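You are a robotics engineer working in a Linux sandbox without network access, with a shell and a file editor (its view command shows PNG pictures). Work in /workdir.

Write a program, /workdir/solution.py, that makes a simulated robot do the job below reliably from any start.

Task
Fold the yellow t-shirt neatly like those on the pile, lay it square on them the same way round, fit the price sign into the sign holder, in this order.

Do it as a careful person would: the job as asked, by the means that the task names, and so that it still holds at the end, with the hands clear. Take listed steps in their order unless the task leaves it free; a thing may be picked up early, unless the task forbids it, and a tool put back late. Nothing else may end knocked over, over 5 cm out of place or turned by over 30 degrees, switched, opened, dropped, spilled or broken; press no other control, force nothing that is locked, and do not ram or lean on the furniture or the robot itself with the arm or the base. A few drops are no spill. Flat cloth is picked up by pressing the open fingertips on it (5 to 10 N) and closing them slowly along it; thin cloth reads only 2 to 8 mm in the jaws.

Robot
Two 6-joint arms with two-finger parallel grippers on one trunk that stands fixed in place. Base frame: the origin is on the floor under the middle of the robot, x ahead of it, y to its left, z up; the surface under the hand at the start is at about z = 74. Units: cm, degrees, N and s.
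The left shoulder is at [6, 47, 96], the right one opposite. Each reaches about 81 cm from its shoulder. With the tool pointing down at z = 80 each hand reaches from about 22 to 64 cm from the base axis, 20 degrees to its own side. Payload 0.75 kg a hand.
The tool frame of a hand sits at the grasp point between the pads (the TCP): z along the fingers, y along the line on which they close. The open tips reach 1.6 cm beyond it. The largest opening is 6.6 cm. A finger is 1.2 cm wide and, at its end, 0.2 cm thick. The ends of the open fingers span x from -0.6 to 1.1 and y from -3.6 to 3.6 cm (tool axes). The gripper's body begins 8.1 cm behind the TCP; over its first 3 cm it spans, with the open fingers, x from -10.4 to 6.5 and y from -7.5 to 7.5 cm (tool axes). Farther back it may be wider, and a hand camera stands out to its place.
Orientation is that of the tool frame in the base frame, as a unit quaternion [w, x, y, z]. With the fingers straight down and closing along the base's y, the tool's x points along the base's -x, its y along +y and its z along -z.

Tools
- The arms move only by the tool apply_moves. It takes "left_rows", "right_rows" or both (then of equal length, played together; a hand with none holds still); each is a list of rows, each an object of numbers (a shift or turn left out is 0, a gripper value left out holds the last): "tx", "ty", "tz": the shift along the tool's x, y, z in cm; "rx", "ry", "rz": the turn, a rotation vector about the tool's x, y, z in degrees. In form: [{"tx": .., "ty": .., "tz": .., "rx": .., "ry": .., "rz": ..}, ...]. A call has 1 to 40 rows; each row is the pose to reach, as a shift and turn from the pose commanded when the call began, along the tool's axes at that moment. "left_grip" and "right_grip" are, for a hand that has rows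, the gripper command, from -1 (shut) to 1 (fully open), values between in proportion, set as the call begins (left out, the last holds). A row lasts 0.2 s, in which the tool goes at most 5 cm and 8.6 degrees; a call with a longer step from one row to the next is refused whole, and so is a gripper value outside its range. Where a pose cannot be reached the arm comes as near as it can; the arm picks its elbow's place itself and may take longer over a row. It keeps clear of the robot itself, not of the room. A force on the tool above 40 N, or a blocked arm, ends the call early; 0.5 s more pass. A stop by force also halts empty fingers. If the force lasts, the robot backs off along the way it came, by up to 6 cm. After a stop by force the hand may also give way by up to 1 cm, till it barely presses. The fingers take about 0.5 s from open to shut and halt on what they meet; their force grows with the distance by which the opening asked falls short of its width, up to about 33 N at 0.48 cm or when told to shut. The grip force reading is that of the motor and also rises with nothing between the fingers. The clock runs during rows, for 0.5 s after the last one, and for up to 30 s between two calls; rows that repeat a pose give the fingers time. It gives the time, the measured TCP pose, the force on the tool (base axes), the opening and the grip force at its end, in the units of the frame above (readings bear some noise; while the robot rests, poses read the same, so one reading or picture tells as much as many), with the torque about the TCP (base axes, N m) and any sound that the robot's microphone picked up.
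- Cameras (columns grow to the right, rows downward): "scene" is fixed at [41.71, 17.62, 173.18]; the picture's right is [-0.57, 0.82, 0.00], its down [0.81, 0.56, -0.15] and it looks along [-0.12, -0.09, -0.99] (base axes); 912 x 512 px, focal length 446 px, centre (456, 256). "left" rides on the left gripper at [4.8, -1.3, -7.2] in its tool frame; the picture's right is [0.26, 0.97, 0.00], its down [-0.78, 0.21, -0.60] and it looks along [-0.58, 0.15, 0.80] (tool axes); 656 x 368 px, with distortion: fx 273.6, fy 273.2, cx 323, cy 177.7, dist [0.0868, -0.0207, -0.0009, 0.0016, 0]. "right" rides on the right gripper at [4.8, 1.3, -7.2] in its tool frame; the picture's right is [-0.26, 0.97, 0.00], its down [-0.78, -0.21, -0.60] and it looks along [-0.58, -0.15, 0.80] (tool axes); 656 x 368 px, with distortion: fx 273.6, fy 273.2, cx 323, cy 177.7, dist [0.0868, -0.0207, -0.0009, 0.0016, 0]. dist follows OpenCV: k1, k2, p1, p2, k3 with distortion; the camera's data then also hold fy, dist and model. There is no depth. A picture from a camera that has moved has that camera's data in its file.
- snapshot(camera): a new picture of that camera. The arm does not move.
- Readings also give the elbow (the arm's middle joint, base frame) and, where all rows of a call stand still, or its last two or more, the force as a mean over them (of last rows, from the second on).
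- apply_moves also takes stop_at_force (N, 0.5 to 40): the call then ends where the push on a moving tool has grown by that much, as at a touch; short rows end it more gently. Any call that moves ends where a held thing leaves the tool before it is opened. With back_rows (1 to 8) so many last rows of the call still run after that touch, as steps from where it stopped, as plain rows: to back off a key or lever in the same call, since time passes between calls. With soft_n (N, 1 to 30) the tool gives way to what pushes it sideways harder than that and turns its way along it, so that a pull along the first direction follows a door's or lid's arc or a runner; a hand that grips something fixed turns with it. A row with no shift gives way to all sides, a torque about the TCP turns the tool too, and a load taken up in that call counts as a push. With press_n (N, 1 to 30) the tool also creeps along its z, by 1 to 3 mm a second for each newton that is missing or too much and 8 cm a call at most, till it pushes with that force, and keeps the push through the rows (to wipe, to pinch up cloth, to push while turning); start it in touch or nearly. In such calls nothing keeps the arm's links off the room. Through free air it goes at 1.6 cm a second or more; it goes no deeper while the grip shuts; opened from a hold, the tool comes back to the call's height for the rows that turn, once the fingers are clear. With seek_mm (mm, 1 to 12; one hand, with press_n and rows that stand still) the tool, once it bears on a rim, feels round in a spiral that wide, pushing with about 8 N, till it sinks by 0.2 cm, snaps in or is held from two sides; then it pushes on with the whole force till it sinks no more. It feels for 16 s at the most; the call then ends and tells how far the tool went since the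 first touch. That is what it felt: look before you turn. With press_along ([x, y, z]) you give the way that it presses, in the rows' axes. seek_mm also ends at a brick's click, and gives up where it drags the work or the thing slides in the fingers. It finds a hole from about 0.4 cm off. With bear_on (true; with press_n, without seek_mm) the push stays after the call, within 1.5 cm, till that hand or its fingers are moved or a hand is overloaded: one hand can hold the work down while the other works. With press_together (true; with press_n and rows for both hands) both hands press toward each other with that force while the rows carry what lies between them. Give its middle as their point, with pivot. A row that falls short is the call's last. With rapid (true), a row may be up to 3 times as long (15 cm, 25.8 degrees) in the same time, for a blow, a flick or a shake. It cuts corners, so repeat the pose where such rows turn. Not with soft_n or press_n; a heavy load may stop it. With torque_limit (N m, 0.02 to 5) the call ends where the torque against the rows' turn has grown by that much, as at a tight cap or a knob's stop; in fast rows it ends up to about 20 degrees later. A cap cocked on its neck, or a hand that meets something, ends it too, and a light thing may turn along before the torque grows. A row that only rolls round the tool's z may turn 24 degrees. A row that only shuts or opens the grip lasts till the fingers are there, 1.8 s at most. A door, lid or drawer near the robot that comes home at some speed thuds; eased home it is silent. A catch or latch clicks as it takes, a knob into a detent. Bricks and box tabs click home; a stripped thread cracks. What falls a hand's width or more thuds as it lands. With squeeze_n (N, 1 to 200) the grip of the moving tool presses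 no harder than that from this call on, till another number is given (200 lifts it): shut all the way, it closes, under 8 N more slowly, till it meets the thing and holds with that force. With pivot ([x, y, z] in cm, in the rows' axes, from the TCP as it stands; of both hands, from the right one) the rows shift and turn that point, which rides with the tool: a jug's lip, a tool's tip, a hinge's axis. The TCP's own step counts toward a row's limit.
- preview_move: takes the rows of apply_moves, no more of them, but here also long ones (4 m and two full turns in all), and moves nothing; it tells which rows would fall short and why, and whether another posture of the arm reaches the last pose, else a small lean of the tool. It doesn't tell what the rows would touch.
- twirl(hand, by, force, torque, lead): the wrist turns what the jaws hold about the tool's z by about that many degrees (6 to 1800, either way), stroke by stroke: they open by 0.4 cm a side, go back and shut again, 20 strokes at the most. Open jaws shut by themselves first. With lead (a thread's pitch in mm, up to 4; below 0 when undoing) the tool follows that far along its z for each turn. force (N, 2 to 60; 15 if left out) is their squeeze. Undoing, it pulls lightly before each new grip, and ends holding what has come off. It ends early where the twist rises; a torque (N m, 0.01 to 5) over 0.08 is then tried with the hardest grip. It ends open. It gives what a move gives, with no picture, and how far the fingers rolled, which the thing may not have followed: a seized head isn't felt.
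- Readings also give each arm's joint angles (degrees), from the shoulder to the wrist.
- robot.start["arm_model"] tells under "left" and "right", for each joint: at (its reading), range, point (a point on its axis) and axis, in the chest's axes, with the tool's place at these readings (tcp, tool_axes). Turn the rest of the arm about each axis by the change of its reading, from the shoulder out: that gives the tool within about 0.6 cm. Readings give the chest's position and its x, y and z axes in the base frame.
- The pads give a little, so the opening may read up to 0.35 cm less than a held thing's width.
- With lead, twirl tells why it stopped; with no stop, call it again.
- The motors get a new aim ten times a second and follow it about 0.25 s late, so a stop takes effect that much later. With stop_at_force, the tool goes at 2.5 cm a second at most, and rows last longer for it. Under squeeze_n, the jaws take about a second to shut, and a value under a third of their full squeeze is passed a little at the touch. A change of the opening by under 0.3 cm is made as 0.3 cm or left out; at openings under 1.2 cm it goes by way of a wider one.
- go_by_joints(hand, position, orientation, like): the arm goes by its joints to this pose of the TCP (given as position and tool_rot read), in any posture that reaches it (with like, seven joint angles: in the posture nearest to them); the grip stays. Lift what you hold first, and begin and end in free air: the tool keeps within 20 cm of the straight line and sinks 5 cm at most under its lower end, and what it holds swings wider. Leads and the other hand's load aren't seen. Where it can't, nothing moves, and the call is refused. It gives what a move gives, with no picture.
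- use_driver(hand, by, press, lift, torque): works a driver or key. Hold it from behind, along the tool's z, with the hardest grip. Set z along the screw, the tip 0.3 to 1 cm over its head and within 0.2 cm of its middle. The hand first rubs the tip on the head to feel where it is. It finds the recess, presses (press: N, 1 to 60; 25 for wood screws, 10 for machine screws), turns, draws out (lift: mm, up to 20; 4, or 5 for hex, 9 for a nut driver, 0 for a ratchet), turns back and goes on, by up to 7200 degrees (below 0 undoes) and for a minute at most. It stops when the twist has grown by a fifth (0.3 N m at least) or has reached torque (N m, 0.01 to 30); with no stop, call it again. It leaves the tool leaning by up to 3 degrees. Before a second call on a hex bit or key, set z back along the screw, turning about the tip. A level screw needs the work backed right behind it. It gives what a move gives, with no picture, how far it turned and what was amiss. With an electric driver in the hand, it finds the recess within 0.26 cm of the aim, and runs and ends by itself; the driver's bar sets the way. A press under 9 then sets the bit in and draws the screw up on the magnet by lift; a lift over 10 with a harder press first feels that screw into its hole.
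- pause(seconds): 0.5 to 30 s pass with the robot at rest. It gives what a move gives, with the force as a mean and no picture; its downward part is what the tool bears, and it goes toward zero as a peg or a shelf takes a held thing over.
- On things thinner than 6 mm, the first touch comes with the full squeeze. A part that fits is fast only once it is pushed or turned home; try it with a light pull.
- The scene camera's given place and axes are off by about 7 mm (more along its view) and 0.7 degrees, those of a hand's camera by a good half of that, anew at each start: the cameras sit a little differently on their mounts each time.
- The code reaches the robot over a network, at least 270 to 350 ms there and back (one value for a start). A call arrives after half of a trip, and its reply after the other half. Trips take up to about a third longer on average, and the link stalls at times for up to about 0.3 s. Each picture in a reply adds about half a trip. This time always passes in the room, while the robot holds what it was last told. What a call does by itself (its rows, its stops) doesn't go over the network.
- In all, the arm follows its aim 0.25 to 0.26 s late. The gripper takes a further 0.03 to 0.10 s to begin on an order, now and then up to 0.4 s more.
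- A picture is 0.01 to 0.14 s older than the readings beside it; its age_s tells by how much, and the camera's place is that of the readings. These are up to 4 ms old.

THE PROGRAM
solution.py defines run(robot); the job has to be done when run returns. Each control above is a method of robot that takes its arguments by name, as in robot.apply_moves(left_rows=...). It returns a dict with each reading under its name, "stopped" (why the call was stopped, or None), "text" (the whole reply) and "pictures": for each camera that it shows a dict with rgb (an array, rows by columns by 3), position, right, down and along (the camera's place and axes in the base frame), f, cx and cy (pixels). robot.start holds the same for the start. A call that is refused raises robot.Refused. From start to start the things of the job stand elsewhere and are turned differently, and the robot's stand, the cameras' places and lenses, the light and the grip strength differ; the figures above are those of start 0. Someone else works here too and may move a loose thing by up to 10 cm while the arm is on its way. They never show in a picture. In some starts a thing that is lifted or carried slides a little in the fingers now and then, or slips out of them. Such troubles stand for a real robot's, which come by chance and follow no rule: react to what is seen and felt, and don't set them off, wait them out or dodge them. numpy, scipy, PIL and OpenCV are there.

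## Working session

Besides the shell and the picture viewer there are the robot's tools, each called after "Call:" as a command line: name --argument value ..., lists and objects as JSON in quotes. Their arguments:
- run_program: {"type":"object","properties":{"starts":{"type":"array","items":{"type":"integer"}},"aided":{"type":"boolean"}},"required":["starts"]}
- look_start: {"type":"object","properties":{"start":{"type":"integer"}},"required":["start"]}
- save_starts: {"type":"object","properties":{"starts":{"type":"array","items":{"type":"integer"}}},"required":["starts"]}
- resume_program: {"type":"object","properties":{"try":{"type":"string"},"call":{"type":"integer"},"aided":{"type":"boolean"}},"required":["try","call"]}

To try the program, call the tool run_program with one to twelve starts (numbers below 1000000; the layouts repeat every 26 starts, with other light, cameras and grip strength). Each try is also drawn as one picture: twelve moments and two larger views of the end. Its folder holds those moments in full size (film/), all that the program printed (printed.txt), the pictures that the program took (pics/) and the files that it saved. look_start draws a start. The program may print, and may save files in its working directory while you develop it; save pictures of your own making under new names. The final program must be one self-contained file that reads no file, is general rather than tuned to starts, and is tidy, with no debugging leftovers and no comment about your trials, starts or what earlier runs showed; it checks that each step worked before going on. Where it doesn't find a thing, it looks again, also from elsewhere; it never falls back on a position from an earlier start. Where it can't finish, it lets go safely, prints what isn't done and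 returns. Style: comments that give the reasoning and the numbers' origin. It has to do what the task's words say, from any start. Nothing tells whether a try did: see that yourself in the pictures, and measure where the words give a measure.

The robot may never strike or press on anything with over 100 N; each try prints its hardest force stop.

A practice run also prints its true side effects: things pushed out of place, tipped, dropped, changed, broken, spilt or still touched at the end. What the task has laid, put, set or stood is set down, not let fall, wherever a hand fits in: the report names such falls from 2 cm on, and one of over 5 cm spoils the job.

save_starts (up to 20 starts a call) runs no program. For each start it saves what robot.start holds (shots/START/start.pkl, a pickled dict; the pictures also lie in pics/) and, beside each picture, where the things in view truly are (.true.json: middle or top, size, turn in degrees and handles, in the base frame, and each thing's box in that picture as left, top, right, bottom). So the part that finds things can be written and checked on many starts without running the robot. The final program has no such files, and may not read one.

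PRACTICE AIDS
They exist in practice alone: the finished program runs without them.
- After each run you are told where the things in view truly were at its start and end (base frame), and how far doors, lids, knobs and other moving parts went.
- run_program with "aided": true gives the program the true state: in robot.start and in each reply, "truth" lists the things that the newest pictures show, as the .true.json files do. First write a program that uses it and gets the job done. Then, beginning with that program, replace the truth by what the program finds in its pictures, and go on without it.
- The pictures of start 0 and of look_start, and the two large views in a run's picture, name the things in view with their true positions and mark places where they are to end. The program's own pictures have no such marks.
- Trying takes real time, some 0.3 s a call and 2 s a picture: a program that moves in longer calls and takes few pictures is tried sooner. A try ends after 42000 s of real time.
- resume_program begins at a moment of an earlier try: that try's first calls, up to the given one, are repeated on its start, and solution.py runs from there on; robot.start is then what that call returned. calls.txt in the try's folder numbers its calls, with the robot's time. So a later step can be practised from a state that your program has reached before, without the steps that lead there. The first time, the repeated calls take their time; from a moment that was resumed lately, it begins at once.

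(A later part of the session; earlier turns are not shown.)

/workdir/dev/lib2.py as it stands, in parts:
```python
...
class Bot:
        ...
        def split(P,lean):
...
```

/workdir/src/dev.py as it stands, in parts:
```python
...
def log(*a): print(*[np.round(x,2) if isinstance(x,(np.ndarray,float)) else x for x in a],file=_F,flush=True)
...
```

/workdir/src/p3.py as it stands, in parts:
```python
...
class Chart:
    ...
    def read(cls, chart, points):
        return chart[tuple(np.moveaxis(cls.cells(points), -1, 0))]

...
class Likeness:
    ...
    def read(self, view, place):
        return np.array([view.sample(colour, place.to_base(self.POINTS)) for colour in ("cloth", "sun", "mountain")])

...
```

View /workdir/view/a.jpg

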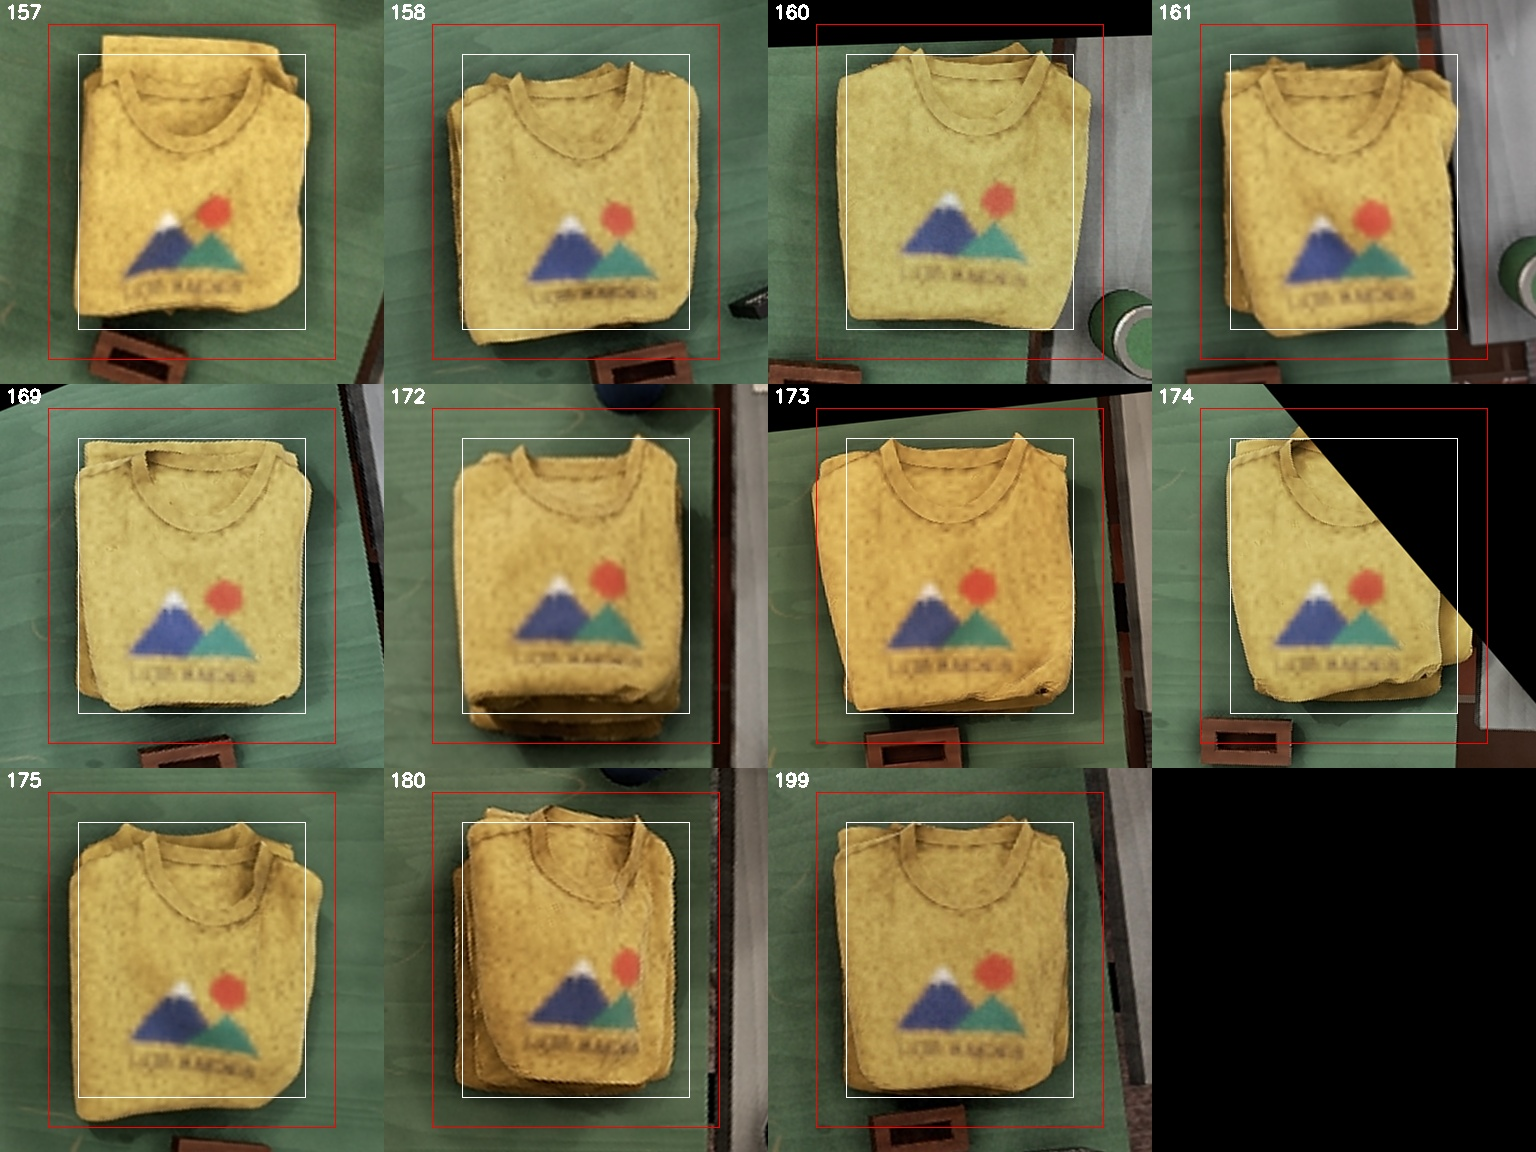

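```bash
cd /workdir; sed -n '/^PACKET/,$p' runs/043_start172/log.txt | grep -v " scene " | cut -c1-250 | sed 's/ w=[0-9]*//; s/ q\[[^]]*\]//' | head -130
```

```text
PACKET [-0.38 -0.25] -0.64 0.5895599 2.02
SIGN (33.0 -7.6 h52.4)
[134 close_view t=264.0] r [33.6 -1.5 94.2] e[-0.1 -0.4 -0.8] F[-3 -5 -1] o2.51 g0.1 
[135 close_view t=265.3] r [33.8 -1.2 87.3] e[ 0.1 -0.1 -0.2] F[0 1 1] o6.55 g0.1 
[136 close_view t=266.8] r [33.8 -1.2 84.2] e[ 0.1 -0.1 -0.3] F[1 1 1] o6.55 g0.2 
[137 close_view t=268.1] r [33.7 -1.2 84.2] e[ 0.  -0.2 -0.6] F[-1 -2  0] o6.55 g0.0 
[138 close_view t=269.4] r [33.6 -1.3 84.2] e[-0.1 -0.4 -0.9] F[-3 -5  0] o6.55 g0.1 
  snap 139 right ([32.4, -7.5, 76.5], -120.0, 0) ([55.3, -6.1], 1.0) ([55.1, -5.8], -3.0)
CLOSE [(0.78, 3, (33.2 0.8 h90.7), 0)]
[140 close_view t=273.0] r [31.3 -9.1 85.6] e[-0.3 -0.2 -1.9] F[ 3  4 -1] o6.55 g0.1 
[141 close_view t=274.5] r [31.5 -8.9 84.4] e[-0.1 -0.1 -0.2] F[0 2 2] o6.55 g0.1 
[142 close_view t=275.9] r [31.5 -9.  84.3] e[-0.2 -0.1 -0.4] F[-1 -1  1] o6.55 g0.0 
[143 close_view t=277.2] r [31.4 -9.1 84.3] e[-0.4 -0.3 -0.5] F[-2 -4  1] o6.55 g0.0 
  snap 144 right ([32.4, -7.5, 76.5], -120.0, 0) ([55.3, -6.1], 1.0) ([55.1, -5.8], -3.0)
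CLOSE [(0.43, 4, (32.5 -7.3 h62.3), 0)]
[145 straddle t=281.6] r [32.1 -7.4 82.5] e[-0.2 -0.5 -0.5] F[-2 -3  0] o5.05 g0.0 
[146 straddle t=282.9] r [32.3 -7.  82.8] e[-0.2 -0.5 -0.6] F[-2 -5  0] o5.05 g0.1 
[147 straddle t=284.2] r [32.4 -7.  83. ] e[-0.2 -0.5 -0.6] F[-4 -4  0] o5.05 g0.0 
[148 straddle t=286.2] r [32.6 -6.7 81.1] e[-0.  -0.2 -0.4] F[ 0 -1  2] o5.05 g0.0 
[149 straddle t=288.2] r [32.5 -6.9 78.8] e[ 0.1 -0.1 -0.2] F[1 1 2] o5.05 g0.0 
[150 straddle t=289.5] r [32.4 -7.  78.4] e[ 0.1 -0.1 -0.3] F[1 1 2] o5.05 g0.0 
[151 shut_on_sign t=290.9] r [32.4 -7.  78.4] e[ 0.1 -0.1 -0.3] F[1 1 7] o1.11 g24.4 
[152 pick_sign t=292.3] r [31.8 -7.8 80.6] e[-0.5 -1.  -2.6] F[ 0  0 -3] o1.11 g24.4 
[153 insert_sign t=294.1] r [33.1  0.  80.8] e[-0.2 -0.8 -0.7] F[-2 -5  1] o1.11 g23.8 
[154 insert_sign t=295.4] r [33.3  0.8 81.3] e[-0.2 -0.6 -0.8] F[-3 -5  0] o1.11 g24.3 
[155 insert_sign t=296.7] r [33.3  0.9 81.4] e[-0.2 -0.5 -1. ] F[-1 -2  0] o1.11 g24.5 
[156 insert_sign t=299.2] r [33.5  1.3 80.7] e[-0.  -0.  -1.7] F[ 0 -1  6] o1.11 g24.0 
[157 insert_sign t=302.4] r [32.9  0.8 79.6] e[ 0.8  0.1 -1. ] F[ 9 10  4] o1.11 g23.6 
[158 insert_sign t=305.3] r [32.6  0.2 80. ] e[0.2 0.3 0.3] F[13 12  6] o1.16 g23.6 
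[159 insert_sign t=308.2] r [32.9  0.6 79.9] e[-0.2 -0.6 -0.1] F[6 2 4] o1.18 g23.9 
[160 insert_sign t=310.1] r [33.   0.6 79.8] e[ 0.1  0.  -0.1] F[7 2 8] o1.13 g23.8 
FOOT [33.04  0.28 75.44]
[161 insert_sign t=312.6] r [33.   0.6 79.8] e[ 0.  0. -0.] F[7 3 7] o1.13 g23.7 
[162 fit_sign t=313.9] r [32.8 -0.3 80.4] e[-0.1 -0.9 -3.4] F[ 9  2 -4] o1.2 g24.2 
[163 stand_sign t=315.6] r [30.8 -7.2 79.6] e[-1.6 -0.3 -2.9] F[ 3  4 -1] o1.11 g24.1 
[164 set_down t=317.1] r [31.1 -6.9 78.5] e[-1.3  0.1 -0.7] F[-1  0  9] o1.11 g23.6 
[165 set_down t=318.3] r [31.8 -7.2 78.6] e[-1.6 -0.2 -1.3] F[-3 -4  1] o1.11 g24.5 
[166 set_down t=320.2] r [31.9 -7.2 78.5] e[-1.5 -0.2 -1.3] F[-4 -5  7] o1.11 g24.0 
[167 release t=321.6] r [32.  -7.2 78. ] e[ 0.  -0.  -0.5] F[-1 -1  0] o6.55 g0.0 
[168 release t=323.1] r [31.6 -7.6 84.9] e[-0.2 -0.5 -2.6] F[-1  0 -2] o6.55 g0.1 
[169 park t=324.4] r [31.8 -7.2 93.4] e[ 0.  -0.1 -2.6] F[-1 -2 -2] o6.55 g0.1 
[170 park t=327.2] r [ 32.8 -61.3 109.2] e[ 0.5 -0.1 -0.8] F[ 4 -2  0] o6.55 g0.1 
SIGN (31.9 -8.7 h52.0)
[172 close_view t=334.1] r [33.7 -1.5 94.5] e[ 0.1 -0.4 -0.6] F[-4 -6 -2] o6.55 g0.0 
[173 close_view t=335.4] r [33.7 -1.3 87.4] e[-0.  -0.1 -0.1] F[1 1 2] o6.55 g0.1 
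[174 close_view t=336.9] r [33.7 -1.2 84.3] e[ 0.  -0.1 -0.3] F[1 1 0] o6.55 g0.2 
[175 close_view t=338.1] r [33.7 -1.2 84.2] e[-0.  -0.2 -0.5] F[-1 -2  1] o6.55 g0.1 
[176 close_view t=339.5] r [33.6 -1.4 84.2] e[-0.1 -0.4 -0.8] F[-3 -5  0] o6.55 g0.0 
  snap 177 right ([31.3, -8.6, 76.5], 62.0, 90) ([55.3, -6.1], 1.0) ([55.1, -5.8], -3.0)
CLOSE [(0.75, 3, (33.1 0.9 h90.6), 0)]
[178 close_view t=343.4] r [ 30.2 -10.1  85.6] e[-0.3 -0.2 -1.9] F[2 4 0] o6.55 g0.0 
[179 close_view t=344.9] r [30.5 -9.9 84.4] e[-0.1  0.1 -0.2] F[0 0 2] o6.55 g0.1 
[180 close_view t=346.1] r [30.4 -9.9 84.3] e[-0.1  0.1 -0.3] F[-1  1  2] o6.55 g0.1 
[181 close_view t=347.4] r [ 30.5 -10.   84.3] e[-0.1 -0.  -0.5] F[ 0 -1  0] o6.55 g0.0 
  snap 182 right ([31.3, -8.6, 76.5], 62.0, 90) ([55.3, -6.1], 1.0) ([55.1, -5.8], -3.0)
CLOSE [(0.34, 5, (31.2 -8.4 h65.6), 0)]
[183 straddle t=351.8] r [30.9 -8.6 82.5] e[-0.2 -0.6 -0.5] F[-3 -3 -1] o4.96 g0.1 
[184 straddle t=353.1] r [31.  -8.2 82.9] e[-0.1 -0.5 -0.6] F[-2 -4  0] o4.96 g0.1 
[185 straddle t=354.4] r [31.1 -8.1 82.9] e[-0.1 -0.5 -0.6] F[-4 -4  1] o4.96 g0.1 
[186 straddle t=356.4] r [31.2 -7.7 81.2] e[ 0.  -0.1 -0.2] F[0 2 1] o4.96 g0.0 
[187 straddle t=358.5] r [31.1 -8.  78.8] e[-0.  -0.  -0.1] F[0 1 1] o4.96 g0.1 
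[188 straddle t=359.8] r [31.  -8.1 78.5] e[-0.1 -0.  -0.1] F[0 0 2] o4.96 g0.0 
[189 shut_on_sign t=361.3] r [31.  -8.1 78.4] e[-0.1 -0.  -0.1] F[ 0 -1  3] o1.11 g24.1 
[190 pick_sign t=362.6] r [30.5 -8.9 80.6] e[-0.6 -0.8 -2.4] F[-1  0 -2] o1.11 g24.2 
[191 insert_sign t=364.3] r [33.  -0.  80.9] e[-0.2 -0.8 -0.7] F[-1 -4  1] o1.11 g23.6 
[192 insert_sign t=365.5] r [33.3  0.9 81.4] e[-0.1 -0.5 -0.8] F[-2 -5  1] o1.11 g24.5 
[193 insert_sign t=366.8] r [33.3  0.9 81.4] e[-0.1 -0.4 -0.9] F[-2 -2  0] o1.11 g23.8 
[194 insert_sign t=369.3] r [33.4  1.2 80.7] e[-0.  -0.  -1.6] F[0 1 6] o1.11 g24.1 
[195 insert_sign t=372.6] r [32.8  0.7 79.8] e[ 0.8 -0.  -0.9] F[9 9 2] o1.11 g23.6 
[196 insert_sign t=375.3] r [32.6  0.3 80. ] e[0.2 0.4 0.2] F[12 12  6] o1.16 g23.3 
[197 insert_sign t=377.9] r [32.8  0.6 79.9] e[-0.2 -0.5 -0.1] F[6 1 4] o1.18 g24.1 
[198 insert_sign t=379.8] r [33.   0.6 79.8] e[ 0.1  0.  -0.1] F[7 2 8] o1.13 g24.2 
FOOT [33.02  0.41 75.38]
[199 insert_sign t=382.3] r [33.   0.6 79.8] e[ 0.  0. -0.] F[6 2 7] o1.13 g23.9 
[200 fit_sign t=383.6] r [32.8 -0.3 80.4] e[-0.1 -1.  -3.3] F[10  2 -5] o1.2 g23.2 
[201 stand_sign t=385.3] r [29.4 -8.4 79.8] e[-1.6 -0.3 -2.6] F[ 4  4 -2] o1.11 g24.0 
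[202 set_down t=386.8] r [29.8 -8.  78.7] e[-1.3  0.1 -0.5] F[-1  0 13] o1.11 g24.4 
[203 set_down t=388.1] r [30.4 -8.2 78.7] e[-1.8  0.  -0.9] F[-4 -2  3] o1.11 g24.5 
[204 set_down t=390.0] r [30.4 -8.2 78.7] e[-1.7  0.  -0.9] F[-3 -4  5] o1.11 g24.2 
[205 release t=391.4] r [30.6 -8.4 78.4] e[ 0.1 -0.2 -0.4] F[-2 -1  1] o6.59 g0.1 
[206 release t=392.9] r [30.2 -8.6 85.5] e[-0.1 -0.5 -2.2] F[ 0  0 -2] o6.59 g0.1 
[207 park t=394.1] r [30.4 -8.3 93.7] e[ 0.1 -0.2 -2.3] F[ 0 -1 -1] o6.59 g0.1 
[208 park t=396.9] r [ 32.8 -61.3 109.2] e[ 0.5 -0.1 -0.8] F[ 3 -2  2] o6.59 g0.1 
SIGN (27.9 -8.9 h54.2)
[210 close_view t=403.7] r [33.7 -1.5 94.3] e[ 0.  -0.4 -0.8] F[-5 -6 -1] o6.59 g0.0 
[211 close_view t=405.0] r [33.7 -1.2 87.3] e[ 0.  -0.1 -0.2] F[0 0 1] o6.59 g0.1 
[212 close_view t=406.5] r [33.7 -1.3 84.2] e[-0.  -0.2 -0.4] F[1 1 1] o6.59 g0.2 
[213 close_view t=407.8] r [33.6 -1.4 84. ] e[-0.1 -0.4 -0.8] F[-3 -6  0] o6.59 g0.1 
[214 close_view t=409.1] r [33.7 -1.2 84.4] e[-0.1 -0.4 -0.8] F[-3 -6  0] o6.59 g0.0 
  snap 215 right ([27.7, -8.5, 74.6], 53.0, 90) ([55.3, -6.1], 1.0) ([55.1, -5.8], -3.0)
CLOSE [(0.77, 3, (33.1 0.8 h90.9), 0)]
[216 close_view t=412.7] r [ 26.6 -10.5  85.9] e[ 0.1 -0.3 -1.6] F[ 3  4 -1] o6.59 g0.0 
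[217 close_view t=414.2] r [ 26.8 -10.3  84.5] e[ 0.2 -0.  -0.1] F[1 1 2] o6.59 g0.1 
[218 close_view t=415.5] r [ 26.6 -10.2  84.4] e[ 0.2 -0.  -0.2] F[0 0 1] o6.59 g0.0 
  snap 219 right ([27.7, -8.5, 74.6], 53.0, 90) ([55.3, -6.1], 1.0) ([55.1, -5.8], -3.0)
CLOSE [(0.74, 11, (27.6 -8.6 h54.4), 1)]
TEXT (27.6 -8.6 h54.4) [ 0.   -0.77 75.2 ]
STAND UP [29.29 -9.87 75.58] [-0.58  0.41 -0.71] [ 27.7  -10.85  78.63] [ 0.58 -0.41 -0.71]
[220 stand_sign_up t=423.1] r [29.5 -9.6 78.2] e[-0.5 -0.4 -0.4] F[-3 -1  1] o6.59 g0.0 
[221 stand_sign_up t=424.5] r [30.1 -9.1 76.5] e[-0.5 -0.4  0.1] F[-6 -9 12] o6.43 g0.0 
[222 shut_on_sign t=426.3] r [30.3 -8.9 76.5] e[-0.3 -0.2  0. ] F[-5 -4  8] o4.9 g23.6 
[223 stand_sign_up t=432.7] r [ 27.3 -11.7  83. ] e[-0.1 -0.4 -0.4] F[-1 -4  1] o4.9 g24.0 
[224 set_down t=433.8] r [ 27.3 -11.6  83. ] e[-0.1 -0.4  4.2] F[-1 -4  1] o4.9 g24.2 ["right hand out of reach, approached as far as the arm can: row 1 (row 1: the arm would meet the robot's body; short by 1.1 cm and 0.0 de
[225 set_down t=434.9] r [ 27.3 -11.6  83. ] e[-0.1 -0.3  4.2] F[-1 -4  1] o4.9 g24.1 ["right hand out of reach, approached as far as the arm can: row 1 (row 1: the arm would meet the robot's body; short by 1.0 cm and 1.0 de
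[226 set_down t=436.0] r [ 27.3 -11.6  83. ] e[-0.1 -0.3  3.3] F[-1 -3  2] o4.9 g24.5 ["right hand out of reach, approached as far as the arm can: row 1 (row 1: the arm would meet the robot's body; short by 3.4 cm and 2.0 de
[227 set_down t=437.1] r [ 27.3 -11.6  83. ] e[-0.  0.  0.] F[-1 -4  2] o4.9 g24.0 ["right hand out of reach, approached as far as the arm can: row 1 (row 1: the arm would meet the robot's body; short by 0.0 cm and 0.0 degre
[228 release t=438.3] r [ 27.3 -11.6  83. ] e[0. 0. 0.] F[-2 -4  2] o6.59 g0.1 
[229 release t=439.8] r [ 27.2 -11.7  90.2] e[-0.  -0.1 -1.8] F[ 0  0 -2] o6.59 g0.1 ['heard: thud']
[230 park t=440.9] r [ 27.3 -11.6  93.5] e[-0.  -0.1 -1.8] F[ 0 -2 -2] o6.59 g0.1 
[231 park t=444.1] r [ 32.8 -61.4 109.2] e[ 0.5 -0.1 -0.8] F[ 3 -2  2] o6.59 g0.1 
[233 views t=449.6] r [ 18.1 -26.4 111.6] e[-0.1 -0.3 -0.5] F[-1 -2 -2] o6.59 g0.1 
  snap 234 right
[235 park t=453.0] r [ 32.2 -61.1 109.6] e[-0.1  0.1 -0.4] F[-2  1 -4] o6.59 g0.0 
[236 views t=458.4] r [ 21.2 -25.2 111.6] e[-0.1 -0.3 -0.5] F[-2 -2 -1] o6.59 g0.1 
  snap 237 right
[238 park t=461.7] r [ 32.2 -61.  109.6] e[-0.1  0.2 -0.4] F[-2  2 -3] o6.59 g0.0 
[239 views t=466.8] l [ 21.3  26.5 111.6] e[-0.1  0.4 -0.4] F[0 2 0] o6.58 g0.0 
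  snap 240 left
[241 park t=470.1] l [ 32.   61.4 109.6] e[-0.  -0.2 -0.4] F[-3 -2 -3] o6.58 g0.0 
TROUBLE the sign is not to be seen
```

```bash
cd /workdir; python3 - <<'EOF'
import glob,re
def nums(s): return [float(x) for x in re.findall(r'-?\d+\.?\d*',s)]
for f in sorted(glob.glob('runs/03[3-9]*/log.txt')+glob.glob('runs/04*/log.txt')):
    L=open(f).read().split('\n')
    for i,l in enumerate(L):
        if l.startswith('FOOT'):
            cl=[x for x in L[:i] if x.startswith('CLOSE')][-2]
            s=nums(cl)[2:4]
            ins=[x for x in L[i-8:i] if 'insert_sign' in x]
            P=[nums(x.split('] r ')[1])[:9] for x in ins[-6:]]
            F=nums(l)
            print(f[5:8],f[14:-8].ljust(3),'foot %5.2f %5.2f %5.2f |'%(F[0]-s[0],F[1]-s[1],F[2]),' | '.join('%4.1f %4.1f %4.1f'%(p[0]-P[-1][0]+F[0]-s[0],p[1]-P[-1][1]+F[1]-s[1],p[2]-P[-1][2]+F[2]) for p in P),s)
EOF
grep -n "class Look" -A48 src/p3.py | head -80; grep -n "_LOOK =" -A3 src/p3.py | head -60; grep -n "def fit_closely" -A48 src/p3.py
```

```text
033 53  foot -25.26 -5.57 75.64 | -25.0 -5.3 77.1 | -24.8 -5.0 76.2 | -25.8 -4.9 76.0 | -26.5 -5.9 76.1 | -25.4 -5.8 75.7 | -25.3 -5.6 75.6 [64.0, 1.0]
033 53  foot -25.75 -5.92 75.93 | -25.0 -5.3 77.0 | -24.9 -4.9 76.3 | -25.9 -4.9 76.0 | -26.1 -5.4 76.3 | -25.8 -6.0 76.0 | -25.8 -5.9 75.9 [64.0, 1.0]
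033 53  foot -25.45 -4.76 75.46 | -25.1 -4.6 77.0 | -25.0 -4.3 76.3 | -25.8 -4.7 75.4 | -26.0 -4.9 75.5 | -25.5 -4.8 75.5 | -25.5 -4.8 75.5 [64.0, 1.0]
033 53  foot -25.36 -5.82 75.78 | -24.8 -5.7 77.1 | -24.7 -5.4 76.4 | -25.6 -5.7 76.3 | -26.1 -6.3 76.2 | -25.6 -5.7 76.1 | -25.4 -5.8 75.8 [64.0, 1.0]
033 53  foot -25.18 -4.35 74.50 | -24.5 -4.8 77.0 | -24.4 -4.5 76.4 | -25.8 -4.5 75.6 | -25.8 -4.6 75.1 | -25.3 -4.2 75.0 | -25.2 -4.3 74.5 [64.0, 1.0]
033 58  foot -25.87 -4.94 75.11 | -25.8 -4.4 76.9 | -25.7 -4.2 76.3 | -26.4 -4.9 75.3 | -26.5 -5.0 75.4 | -25.9 -4.9 75.2 | -25.9 -4.9 75.1 [64.0, 1.0]
033 67  foot -25.79 -1.25 74.62 | -25.7 -1.1 77.1 | -25.5 -0.8 76.1 | -26.2 -1.6 74.8 | -26.3 -1.6 74.8 | -25.8 -1.2 74.6 | -25.8 -1.2 74.6 [64.0, 1.5]
033 70  foot -20.50 -1.21 74.49 | -20.5 -1.1 77.1 | -20.3 -0.8 76.1 | -21.0 -1.5 74.7 | -21.1 -1.6 74.7 | -20.6 -1.2 74.6 | -20.5 -1.2 74.5 [64.0, 1.5]
033 72  foot -30.74 -8.59 75.01 | -30.5 -8.6 77.2 | -30.4 -8.3 76.3 | -31.0 -8.7 75.4 | -31.1 -8.8 75.2 | -30.7 -8.6 75.2 | -30.7 -8.6 75.0 [64.0, -0.5]
033 74  foot -25.49 -5.27 75.02 | -25.5 -5.2 77.1 | -25.5 -4.9 76.1 | -25.8 -5.3 74.9 | -26.0 -5.4 75.0 | -25.5 -5.3 75.0 | -25.5 -5.3 75.0 [64.0, 0.5]
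034 53  foot -25.35 -5.65 74.67 | -25.1 -5.8 77.0 | -24.9 -5.5 76.3 | -25.8 -6.0 75.2 | -25.8 -6.1 74.9 | -25.4 -5.7 74.8 | -25.4 -5.7 74.7 [64.0, 1.5]
034 55  foot -26.14 -15.53 76.03 | -25.3 -15.3 77.0 | -25.0 -15.0 76.2 | -26.1 -15.4 75.8 | -26.2 -15.7 76.0 | -26.1 -15.5 76.0 | -26.1 -15.5 76.0 [64.0, 1.0]
034 55  foot -25.55 -15.31 74.67 | -25.3 -15.3 77.1 | -25.1 -15.1 76.3 | -26.1 -15.3 75.8 | -26.1 -15.8 75.4 | -25.6 -15.3 75.1 | -25.5 -15.3 74.7 [64.0, 1.0]
034 57  foot -25.67 -1.51 74.91 | -25.9 -0.9 77.1 | -25.7 -0.6 75.4 | -25.8 -1.4 74.6 | -26.0 -2.1 74.8 | -25.8 -1.5 74.9 | -25.7 -1.5 74.9 [64.0, 0.0]
034 60  foot -30.94 -13.09 75.23 | -30.1 -13.4 77.1 | -30.1 -13.2 76.4 | -31.2 -13.3 75.9 | -31.2 -13.4 75.9 | -30.9 -13.1 75.7 | -30.9 -13.1 75.2 [64.0, -0.5]
034 63  foot -25.64 -5.34 74.74 | -25.1 -5.3 77.1 | -25.0 -5.1 76.2 | -25.9 -5.7 75.2 | -25.9 -5.8 74.8 | -25.6 -5.3 74.7 | -25.6 -5.3 74.7 [64.0, 0.0]
034 65  foot -25.77 -5.14 74.66 | -25.4 -4.9 77.1 | -25.2 -4.6 76.3 | -26.0 -5.5 75.1 | -26.1 -5.5 75.0 | -25.8 -5.1 74.8 | -25.8 -5.1 74.7 [64.0, 0.5]
034 69  foot -20.58 -5.24 74.63 | -20.4 -5.2 76.9 | -20.3 -5.0 76.1 | -21.0 -5.7 75.0 | -21.1 -5.8 75.0 | -20.7 -5.2 74.7 | -20.6 -5.2 74.6 [64.0, 0.5]
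034 70  foot -20.56 -1.18 74.54 | -20.4 -1.1 77.0 | -20.2 -0.8 76.1 | -21.1 -1.5 74.8 | -21.2 -1.6 74.8 | -20.7 -1.3 74.6 | -20.6 -1.2 74.5 [64.0, 1.5]
034 72  foot -30.65 -8.72 74.76 | -31.1 -8.5 76.7 | -30.6 -7.8 76.6 | -30.9 -8.7 75.4 | -31.0 -9.2 75.1 | -30.6 -8.7 74.8 | -30.6 -8.7 74.8 [64.0, -0.5]
034 73  foot -25.79 -6.27 75.45 | -25.4 -6.3 77.0 | -25.3 -5.9 76.0 | -26.0 -6.3 75.2 | -26.1 -6.6 75.3 | -25.9 -6.3 75.5 | -25.8 -6.3 75.5 [64.0, 1.0]
034 73  foot -25.73 -5.98 74.82 | -25.3 -6.1 77.1 | -25.1 -5.8 76.1 | -25.9 -6.4 75.1 | -25.9 -6.5 75.0 | -25.7 -6.0 75.0 | -25.7 -6.0 74.8 [64.0, 1.0]
034 75  foot -20.28 -10.96 74.53 | -20.1 -11.0 76.9 | -19.7 -10.8 76.2 | -20.8 -11.4 75.0 | -20.8 -11.4 74.8 | -20.4 -11.0 74.5 | -20.3 -11.0 74.5 [64.0, 1.5]
179:PILE_LOOK = [Outline("cloth", FOLDED, TABLE + 1, PILE_TOP - 0.3), *print_outlines(11, PILE_TOP)]
180:PACKET_LOOK = print_outlines(11, STACK_TOP)
181-# The spread shirt's lower half, about the middle of its hem.
182:FLAT_LOOK = [Outline("cloth", [(20, 15.5), (0, 15.5), (0, -15.5), (20, -15.5)], TABLE, TABLE + 0.4, closed=False)]
183-# The print of the doubled shirt on the pile, about the middle of its fold.
184:DOUBLED_LOOK = print_outlines(NECK, PILE_TOP + 1)
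185:HOLDER_LOOK = [Block("holder", box(HOLDER_LONG, HOLDER_WIDE), TABLE + 0.5, HOLDER_TOP, spacing=0.25)]
186-# The lower half of the standing sign mirrors the table's green.
187:SIGN_LOOK = [Block("sign", box(SIGN_WIDE, SIGN_THICK), TABLE + SIGN_HIGH / 2, TABLE + SIGN_HIGH, spacing=0.2)]
188:SEATED_SIGN_LOOK = [Block("sign", box(SIGN_WIDE, SIGN_THICK), SLOT_FLOOR + SIGN_HIGH - 1, SLOT_FLOOR + SIGN_HIGH, spacing=0.2)]
189:FALLEN_SIGN_LOOK = [Block("sign", box(SIGN_WIDE, SIGN_HIGH), TABLE + SIGN_THICK / 2, TABLE + SIGN_THICK, spacing=0.3)]
190-
191-
192-def fingertip_offset(view, empty, tip, along):
273:def fit_closely(view, near, *looks):
274-    """A small thing near that place in a hand camera's picture: its place and the look that fits
275-    it best, or twice None. Its size there tells how far behind its given place the camera is."""
276-    found = []
277-    for look in looks:
278-        turns = range(-30, 46, 15) if look is FALLEN_SIGN_LOOK else [0]
279-        guesses = [Place(near(ahead, left), near.heading + turn)
280-                   for ahead, left, turn in combinations(range(-2, 3), np.arange(-2, 2.1, 0.5), turns)]
281-        for back in np.arange(-1, 3.1, 0.5):
282-            moved = copy.copy(view)
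283-            moved.position = view.position - back * view.axes[2]
284-            place = fit(moved, look, guesses, (0.6, 0.3, 0.15))
285-            seen, contrast = look[0].match(moved, place, 0.3)
286-            if seen > 0.5 and contrast > 0.28:
287-                found.append((contrast, len(found), place, look))
288-    log('CLOSE', [(round(float(f[0]), 2), f[1], f[2], looks.index(f[3])) for f in sorted(found)[-1:]])  #DEV
289-    return max(found)[2:] if found else (None, None)
290-
291-
292-def top_edge(view, lying):
293-    """The fallen sign's place, headed to its top edge: its pale text lies nearer to that."""
294-    own = combinations(*[np.arange(-2.1, 2.11, 0.05)] * 2, [TABLE + SIGN_THICK])
295-    light = np.nan_to_num(view.sample("light", lying.to_base(own)), nan=-9)
296-    text = own[light > (np.median(light) + np.percentile(light, 98)) / 2].mean(0)
297-    log('TEXT', lying, text)  #DEV
298-    return Place(lying.origin, lying.heading + nearest_turn(0, heading_of(text), 90))
299-
300-
301-def find_sign(view, holder):
302-    """The place of the sign, standing or fallen; None if it isn't seen."""
303-    dark = (Chart.of(view, "sign", TABLE + 4) > 0.5) & ndimage.binary_erosion(table_top(view, TABLE + 4), iterations=2)
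304-    dark &= (holder.outside(Chart.POINTS, HOLDER_LONG, HOLDER_WIDE) > 0) & (distance("right", Chart.POINTS) < 85)
305-    blobs = [blob for blob in Chart.blobs(ndimage.binary_opening(dark), 2.5) if len(blob) * Chart.STEP ** 2 < 45]
306-    found = best_small_thing(view, [SIGN_LOOK, FALLEN_SIGN_LOOK], blobs, 0.35)
307-    return found and Place(found.origin, nearest_turn(found.heading, holder.heading))
308-
309-
310-def find_pile(view, near=None):
311-    """The pile's place, collar ahead: anywhere, or within 12 cm of where it was."""
312-    cloth = ndimage.binary_fill_holes(Chart.of(view, "cloth", PILE_TOP) > 0.5)
313-    spots = Chart.POINTS[::8, ::8][ndimage.binary_dilation(cloth, iterations=16)[::8, ::8]]
314-    headings = range(-180, 180, 12) if near is None else near.heading + np.arange(-36, 37, 12)
315-    suns = [blob.mean(0) for blob in Chart.blobs(Chart.of(view, "sun", PILE_TOP) > 0.5, 2) if len(blob) < 300]
316-    guesses = [Place(sun + way(heading) + 2.35 * way(heading + 90), heading) for sun in suns for heading in headings]
317-    guesses += [Place(spot, heading) for spot in spots for heading in headings if abs(wrap(heading)) < 50]
318-    guesses = [guess for guess in guesses if near is None or np.linalg.norm(guess.origin - near.origin) < 12]
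319-    if not guesses:
320-        return None
321-    place = fit(view, PILE_LOOK, guesses, (2, 1, 0.5))Traceback (most recent call last):
  File "<stdin>", line 12, in <module>
IndexError: list index out of range
```

```bash
cd /workdir; cat > dev/si.py <<'EOF'
import glob,re,sys
def nums(s): return [float(x) for x in re.findall(r'-?\d+\.?\d*',s)]
for f in sorted(sum([glob.glob(f'runs/{r}_*/log.txt') for r in sys.argv[1:]],[])):
    L=open(f).read().split('\n')
    for i,l in enumerate(L):
        if l.startswith('FOOT'):
            cl=[x for x in L[:i] if x.startswith('CLOSE')][-2]
            s=nums(cl)[2:4]
            if len(s)<2: continue
            ins=[x for x in L[i-8:i] if 'insert_sign' in x]
            P=[nums(x.split('] r ')[1])[:9] for x in ins[-6:]]
            F=nums(l)
            print(f[5:8],f[14:-8].ljust(3),'foot %5.2f %5.2f %5.2f |'%(F[0]-s[0],F[1]-s[1],F[2]),' | '.join('%4.1f %4.1f %4.1f'%(p[0]-P[-1][0]+F[0]-s[0],p[1]-P[-1][1]+F[1]-s[1],p[2]-P[-1][2]+F[2]) for p in P),s,re.findall(r' g([\d.]+)',ins[-1]))
EOF
python3 dev/si.py 035 036 043; grep -c "^FOOT" runs/03[3-6]*/log.txt runs/043*/log.txt | awk -F: '{print $2}' | sort | uniq -c; ls runs/043_start172/pics | grep right | head -30
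```

```text
035 53  foot -0.35 -0.13 74.67 |  0.0 -0.0 77.1 |  0.1  0.3 76.3 | -0.8 -0.3 75.3 | -0.8 -0.4 75.0 | -0.4 -0.1 74.8 | -0.4 -0.1 74.7 [39.0, -4.1] ['29.3']
035 54  foot -0.43 -0.36 74.64 | -0.0 -0.2 77.3 |  0.2  0.0 76.3 | -0.9 -0.4 75.7 | -0.9 -0.6 75.5 | -0.4 -0.4 74.7 | -0.4 -0.4 74.6 [33.7, -19.2] ['32.8']
035 55  foot -0.15 -0.15 74.57 |  0.2 -0.2 77.1 |  0.4  0.0 76.2 | -0.6 -0.2 75.7 | -0.6 -0.7 75.2 | -0.1 -0.2 74.7 | -0.1 -0.2 74.6 [38.6, -14.2] ['32.9']
035 61  foot  0.04 -0.36 74.85 |  0.1 -0.4 76.9 |  0.0  0.0 75.4 | -0.2 -0.6 74.9 | -0.3 -0.9 74.8 |  0.0 -0.4 74.8 |  0.0 -0.4 74.8 [38.1, -4.8] ['32.8']
035 64  foot -0.14 -0.05 74.71 |  0.2 -0.1 77.1 |  0.3  0.2 76.2 | -0.6 -0.2 75.5 | -0.6 -0.4 75.1 | -0.1 -0.0 75.0 | -0.1 -0.0 74.7 [33.5, -9.3] ['32.5']
035 65  foot -0.17 -0.19 74.74 |  0.1 -0.2 77.1 |  0.3  0.1 76.2 | -0.5 -0.5 75.1 | -0.5 -0.7 74.9 | -0.2 -0.2 74.7 | -0.2 -0.2 74.7 [38.4, -4.5] ['26.9']
035 66  foot  0.05 -0.46 75.01 |  0.4 -0.2 77.1 |  0.4  0.1 75.9 |  0.0 -0.6 74.8 | -0.1 -1.1 74.8 |  0.0 -0.5 75.0 |  0.0 -0.5 75.0 [38.5, -5.7] ['23.9']
035 68  foot  0.00 -0.31 75.50 |  0.3 -0.1 77.0 |  0.4  0.2 76.2 | -0.2 -0.4 75.4 | -0.4 -0.7 75.6 | -0.1 -0.3 75.5 |  0.0 -0.3 75.5 [33.1, 0.7] ['33.0']
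035 68  foot -0.75  0.04 76.08 |  0.2 -0.2 76.8 |  0.2  0.1 76.4 | -0.6 -0.5 76.2 | -1.2 -1.0 76.1 | -0.8  0.0 76.1 | -0.8  0.0 76.1 [33.1, 0.7] ['32.8']
035 68  foot -0.06 -0.14 75.32 | -0.1  0.3 77.1 |  0.0  0.6 75.7 | -0.2 -0.0 75.4 | -0.3 -0.5 75.4 | -0.1 -0.1 75.4 | -0.1 -0.1 75.3 [33.1, 0.7] ['32.5']
035 68  foot -0.35 -0.94 76.05 |  0.5 -0.7 76.9 |  0.7 -0.4 76.2 | -0.2 -0.8 76.1 | -0.8 -1.5 76.2 | -0.5 -1.0 76.0 | -0.4 -0.9 76.0 [33.1, 0.7] ['32.9']
035 68  foot  0.16  0.19 74.65 |  0.6  0.4 77.1 |  0.8  0.6 76.4 | -0.1 -0.4 75.2 | -0.1 -0.4 75.0 |  0.2  0.2 74.7 |  0.2  0.2 74.7 [33.1, 0.7] ['33.0']
035 70  foot -0.14 -0.18 74.51 |  0.1 -0.2 77.0 |  0.2  0.1 76.1 | -0.6 -0.6 74.8 | -0.6 -0.6 74.7 | -0.1 -0.3 74.5 | -0.1 -0.2 74.5 [43.6, 0.5] ['22.5']
035 71  foot -0.12 -0.30 75.08 | -0.0 -0.4 76.9 |  0.6  0.1 76.5 | -0.3 -0.2 75.8 | -0.4 -0.8 75.6 | -0.2 -0.3 75.3 | -0.1 -0.3 75.1 [38.3, -14.3] ['32.9']
035 73  foot -0.15 -0.18 74.79 |  0.2 -0.3 76.9 |  0.4  0.1 76.0 | -0.4 -0.6 74.9 | -0.4 -0.8 74.9 | -0.2 -0.2 74.9 | -0.1 -0.2 74.8 [38.4, -5.1] ['24.8']
035 77  foot  0.09 -0.28 74.87 |  0.2 -0.1 77.1 |  0.2  0.1 75.9 | -0.2 -0.4 74.7 | -0.4 -0.6 74.9 |  0.1 -0.3 74.9 |  0.1 -0.3 74.9 [43.3, -4.6] ['31.2']
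036 53  foot -0.37 -0.07 74.63 |  0.0 -0.1 77.1 |  0.2  0.2 76.2 | -0.8 -0.3 75.1 | -0.8 -0.4 74.8 | -0.4 -0.1 74.6 | -0.4 -0.1 74.6 [39.0, -4.1] ['29.4']
036 54  foot -0.39 -0.39 74.65 | -0.1 -0.3 77.0 |  0.1 -0.1 76.2 | -0.9 -0.4 75.8 | -0.9 -0.6 75.6 | -0.4 -0.4 74.8 | -0.4 -0.4 74.7 [33.6, -19.2] ['33.1']
036 55  foot -0.08 -0.07 74.69 |  0.2 -0.2 77.2 |  0.3  0.0 76.3 | -0.6 -0.3 75.5 | -0.5 -0.5 75.1 | -0.1 -0.1 74.8 | -0.1 -0.1 74.7 [38.5, -14.2] ['33.0']
036 60  foot -0.71 -1.18 76.01 |  0.3 -0.4 77.1 |  0.3 -0.3 76.5 | -0.6 -0.2 76.3 | -0.8 -0.6 76.5 | -0.7 -1.2 76.0 | -0.7 -1.2 76.0 [33.6, -13.8] ['32.9']
036 60  foot -0.45  0.07 74.65 |  0.1 -0.1 77.1 |  0.2 -0.0 76.4 | -0.9 -0.5 75.8 | -0.8 -0.6 75.2 | -0.5  0.1 74.7 | -0.5  0.1 74.7 [33.6, -13.8] ['32.9']
036 70  foot -0.05 -0.23 74.53 |  0.1 -0.0 76.9 |  0.3  0.2 76.1 | -0.6 -0.4 74.7 | -0.7 -0.6 74.7 | -0.1 -0.2 74.5 | -0.0 -0.2 74.5 [43.5, 0.5] ['21.9']
036 79  foot -0.30 -0.16 74.63 |  0.1 -0.3 77.1 |  0.2  0.0 76.2 | -0.7 -0.5 75.2 | -0.7 -0.7 74.8 | -0.3 -0.3 74.6 | -0.3 -0.2 74.6 [38.9, -4.3] ['33.6']
036 80  foot -0.04 -0.45 75.14 |  0.2 -0.2 77.0 |  0.2 -0.1 76.1 | -0.3 -0.3 75.5 | -0.4 -0.6 75.4 | -0.0 -0.4 75.2 | -0.0 -0.4 75.1 [33.1, -19.1] ['30.2']
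036 81  foot -0.01 -0.07 74.72 |  0.1 -0.2 77.1 |  0.3  0.0 76.1 | -0.5 -0.3 75.2 | -0.5 -0.5 75.0 | -0.1 -0.1 74.9 | -0.0 -0.1 74.7 [38.3, -14.8] ['33.3']
036 86  foot  0.00 -0.20 75.32 |  0.4 -0.2 77.2 |  0.4  0.0 75.6 |  0.1 -0.3 75.2 |  0.0 -0.5 75.3 |  0.0 -0.2 75.3 |  0.0 -0.2 75.3 [33.0, -14.4] ['26.3']
036 86  foot -0.05 -0.26 75.19 |  0.2 -0.2 77.2 |  0.2  0.0 75.9 | -0.1 -0.4 75.3 | -0.2 -0.7 75.3 | -0.1 -0.4 75.3 | -0.1 -0.3 75.2 [33.1, -14.3] ['25.7']
036 91  foot -0.21 -0.25 74.65 |  0.2 -0.2 77.1 |  0.4  0.2 76.2 | -0.5 -0.5 75.2 | -0.5 -0.5 75.0 | -0.2 -0.2 74.7 | -0.2 -0.2 74.7 [38.2, -4.2] ['33.5']
036 94  foot -0.34 -0.13 75.14 |  0.4 -0.2 77.0 |  0.5  0.1 76.3 | -0.6 -0.6 75.5 | -0.5 -0.6 75.4 | -0.3 -0.2 75.3 | -0.3 -0.1 75.1 [33.4, 0.6] ['33.1']
043 157 foot -0.20 -0.28 74.66 |  0.2 -0.2 77.0 |  0.4  0.1 76.3 | -0.6 -0.6 75.1 | -0.6 -0.7 74.9 | -0.2 -0.4 74.7 | -0.2 -0.3 74.7 [38.4, -3.5] ['31.2']
043 158 foot -0.31 -0.25 74.62 | -0.2 -0.2 76.8 |  0.2  0.1 76.3 | -0.8 -0.4 75.6 | -0.9 -0.7 75.4 | -0.4 -0.2 74.6 | -0.3 -0.2 74.6 [33.7, -19.3] ['32.9']
043 160 foot -0.06 -0.23 74.58 | -0.2  0.1 77.1 | -0.1  0.4 76.0 | -1.1 -0.2 75.2 | -1.3 -0.4 75.1 | -0.2 -0.2 74.8 | -0.1 -0.2 74.6 [38.6, 4.5] ['25.5']
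043 161 foot  0.26 -0.48 74.67 |  0.4 -0.2 77.1 |  0.4  0.1 75.2 |  0.2 -0.6 74.5 |  0.1 -1.2 74.6 |  0.3 -0.5 74.7 |  0.3 -0.5 74.7 [38.0, -0.8] ['32.1']
043 169 foot  0.18 -0.39 74.94 |  0.1 -0.2 77.0 |  0.3  0.1 75.6 | -0.0 -0.5 75.2 | -0.2 -0.8 75.1 |  0.1 -0.5 75.0 |  0.2 -0.4 74.9 [37.9, -4.0] ['32.2']
043 172 foot -0.16 -0.52 75.44 |  0.1 -0.2 77.0 |  0.3  0.2 76.3 | -0.3 -0.3 75.2 | -0.6 -0.9 75.6 | -0.3 -0.5 75.5 | -0.2 -0.5 75.4 [33.2, 0.8] ['23.8']
043 172 foot -0.08 -0.49 75.38 |  0.2 -0.2 77.0 |  0.3  0.1 76.3 | -0.3 -0.4 75.4 | -0.5 -0.8 75.6 | -0.3 -0.5 75.5 | -0.1 -0.5 75.4 [33.1, 0.9] ['24.2']
043 173 foot  0.03 -0.34 74.80 |  0.0 -0.1 77.1 |  0.2  0.1 76.0 | -0.3 -0.6 74.9 | -0.4 -0.8 74.9 |  0.0 -0.3 74.8 |  0.0 -0.3 74.8 [43.3, -4.9] ['30.6']
043 174 foot  6.00 11.39 74.62 |  6.5 11.2 77.1 |  6.7 11.3 76.2 |  5.3 11.2 75.6 |  5.4 11.1 74.8 |  6.0 11.4 74.6 |  6.0 11.4 74.6 [37.6, -11.0] ['31.9']
043 175 foot -0.42 -0.17 74.85 |  0.1 -0.5 76.8 |  0.6  0.0 76.5 | -0.7 -0.5 76.0 | -0.7 -1.1 75.5 | -0.4 -0.3 74.8 | -0.4 -0.2 74.8 [38.7, -13.9] ['32.5']
043 180 foot -0.37 -0.03 74.43 |  0.1 -0.1 77.0 |  0.2  0.2 76.0 | -1.0 -0.5 75.1 | -1.0 -0.6 74.6 | -0.4 -0.0 74.4 | -0.4 -0.0 74.4 [33.9, -0.2] ['29.2']
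043 181 foot -0.10 -0.21 74.71 |  0.2 -0.1 77.0 |  0.3  0.1 76.0 | -0.5 -0.4 75.1 | -0.7 -0.6 75.1 | -0.1 -0.2 74.9 | -0.1 -0.2 74.7 [43.5, -4.7] ['20.9']
043 199 foot -0.04 -0.16 75.00 |  0.2 -0.1 77.2 |  0.4  0.1 76.2 | -0.3 -0.4 75.2 | -0.5 -0.6 75.2 | -0.1 -0.1 75.2 | -0.0 -0.2 75.0 [43.3, -4.8] ['24.1']
      7 0
     45 1
      5 2
      2 5
      1 6
000_right.json
000_right.png
165_right.json
165_right.png
171_right.json
171_right.png
207_right.json
207_right.png
213_right.json
213_right.png
248_right.json
248_right.png
252_right.json
252_right.png
268_right.json
268_right.png
271_right.json
271_right.png
```

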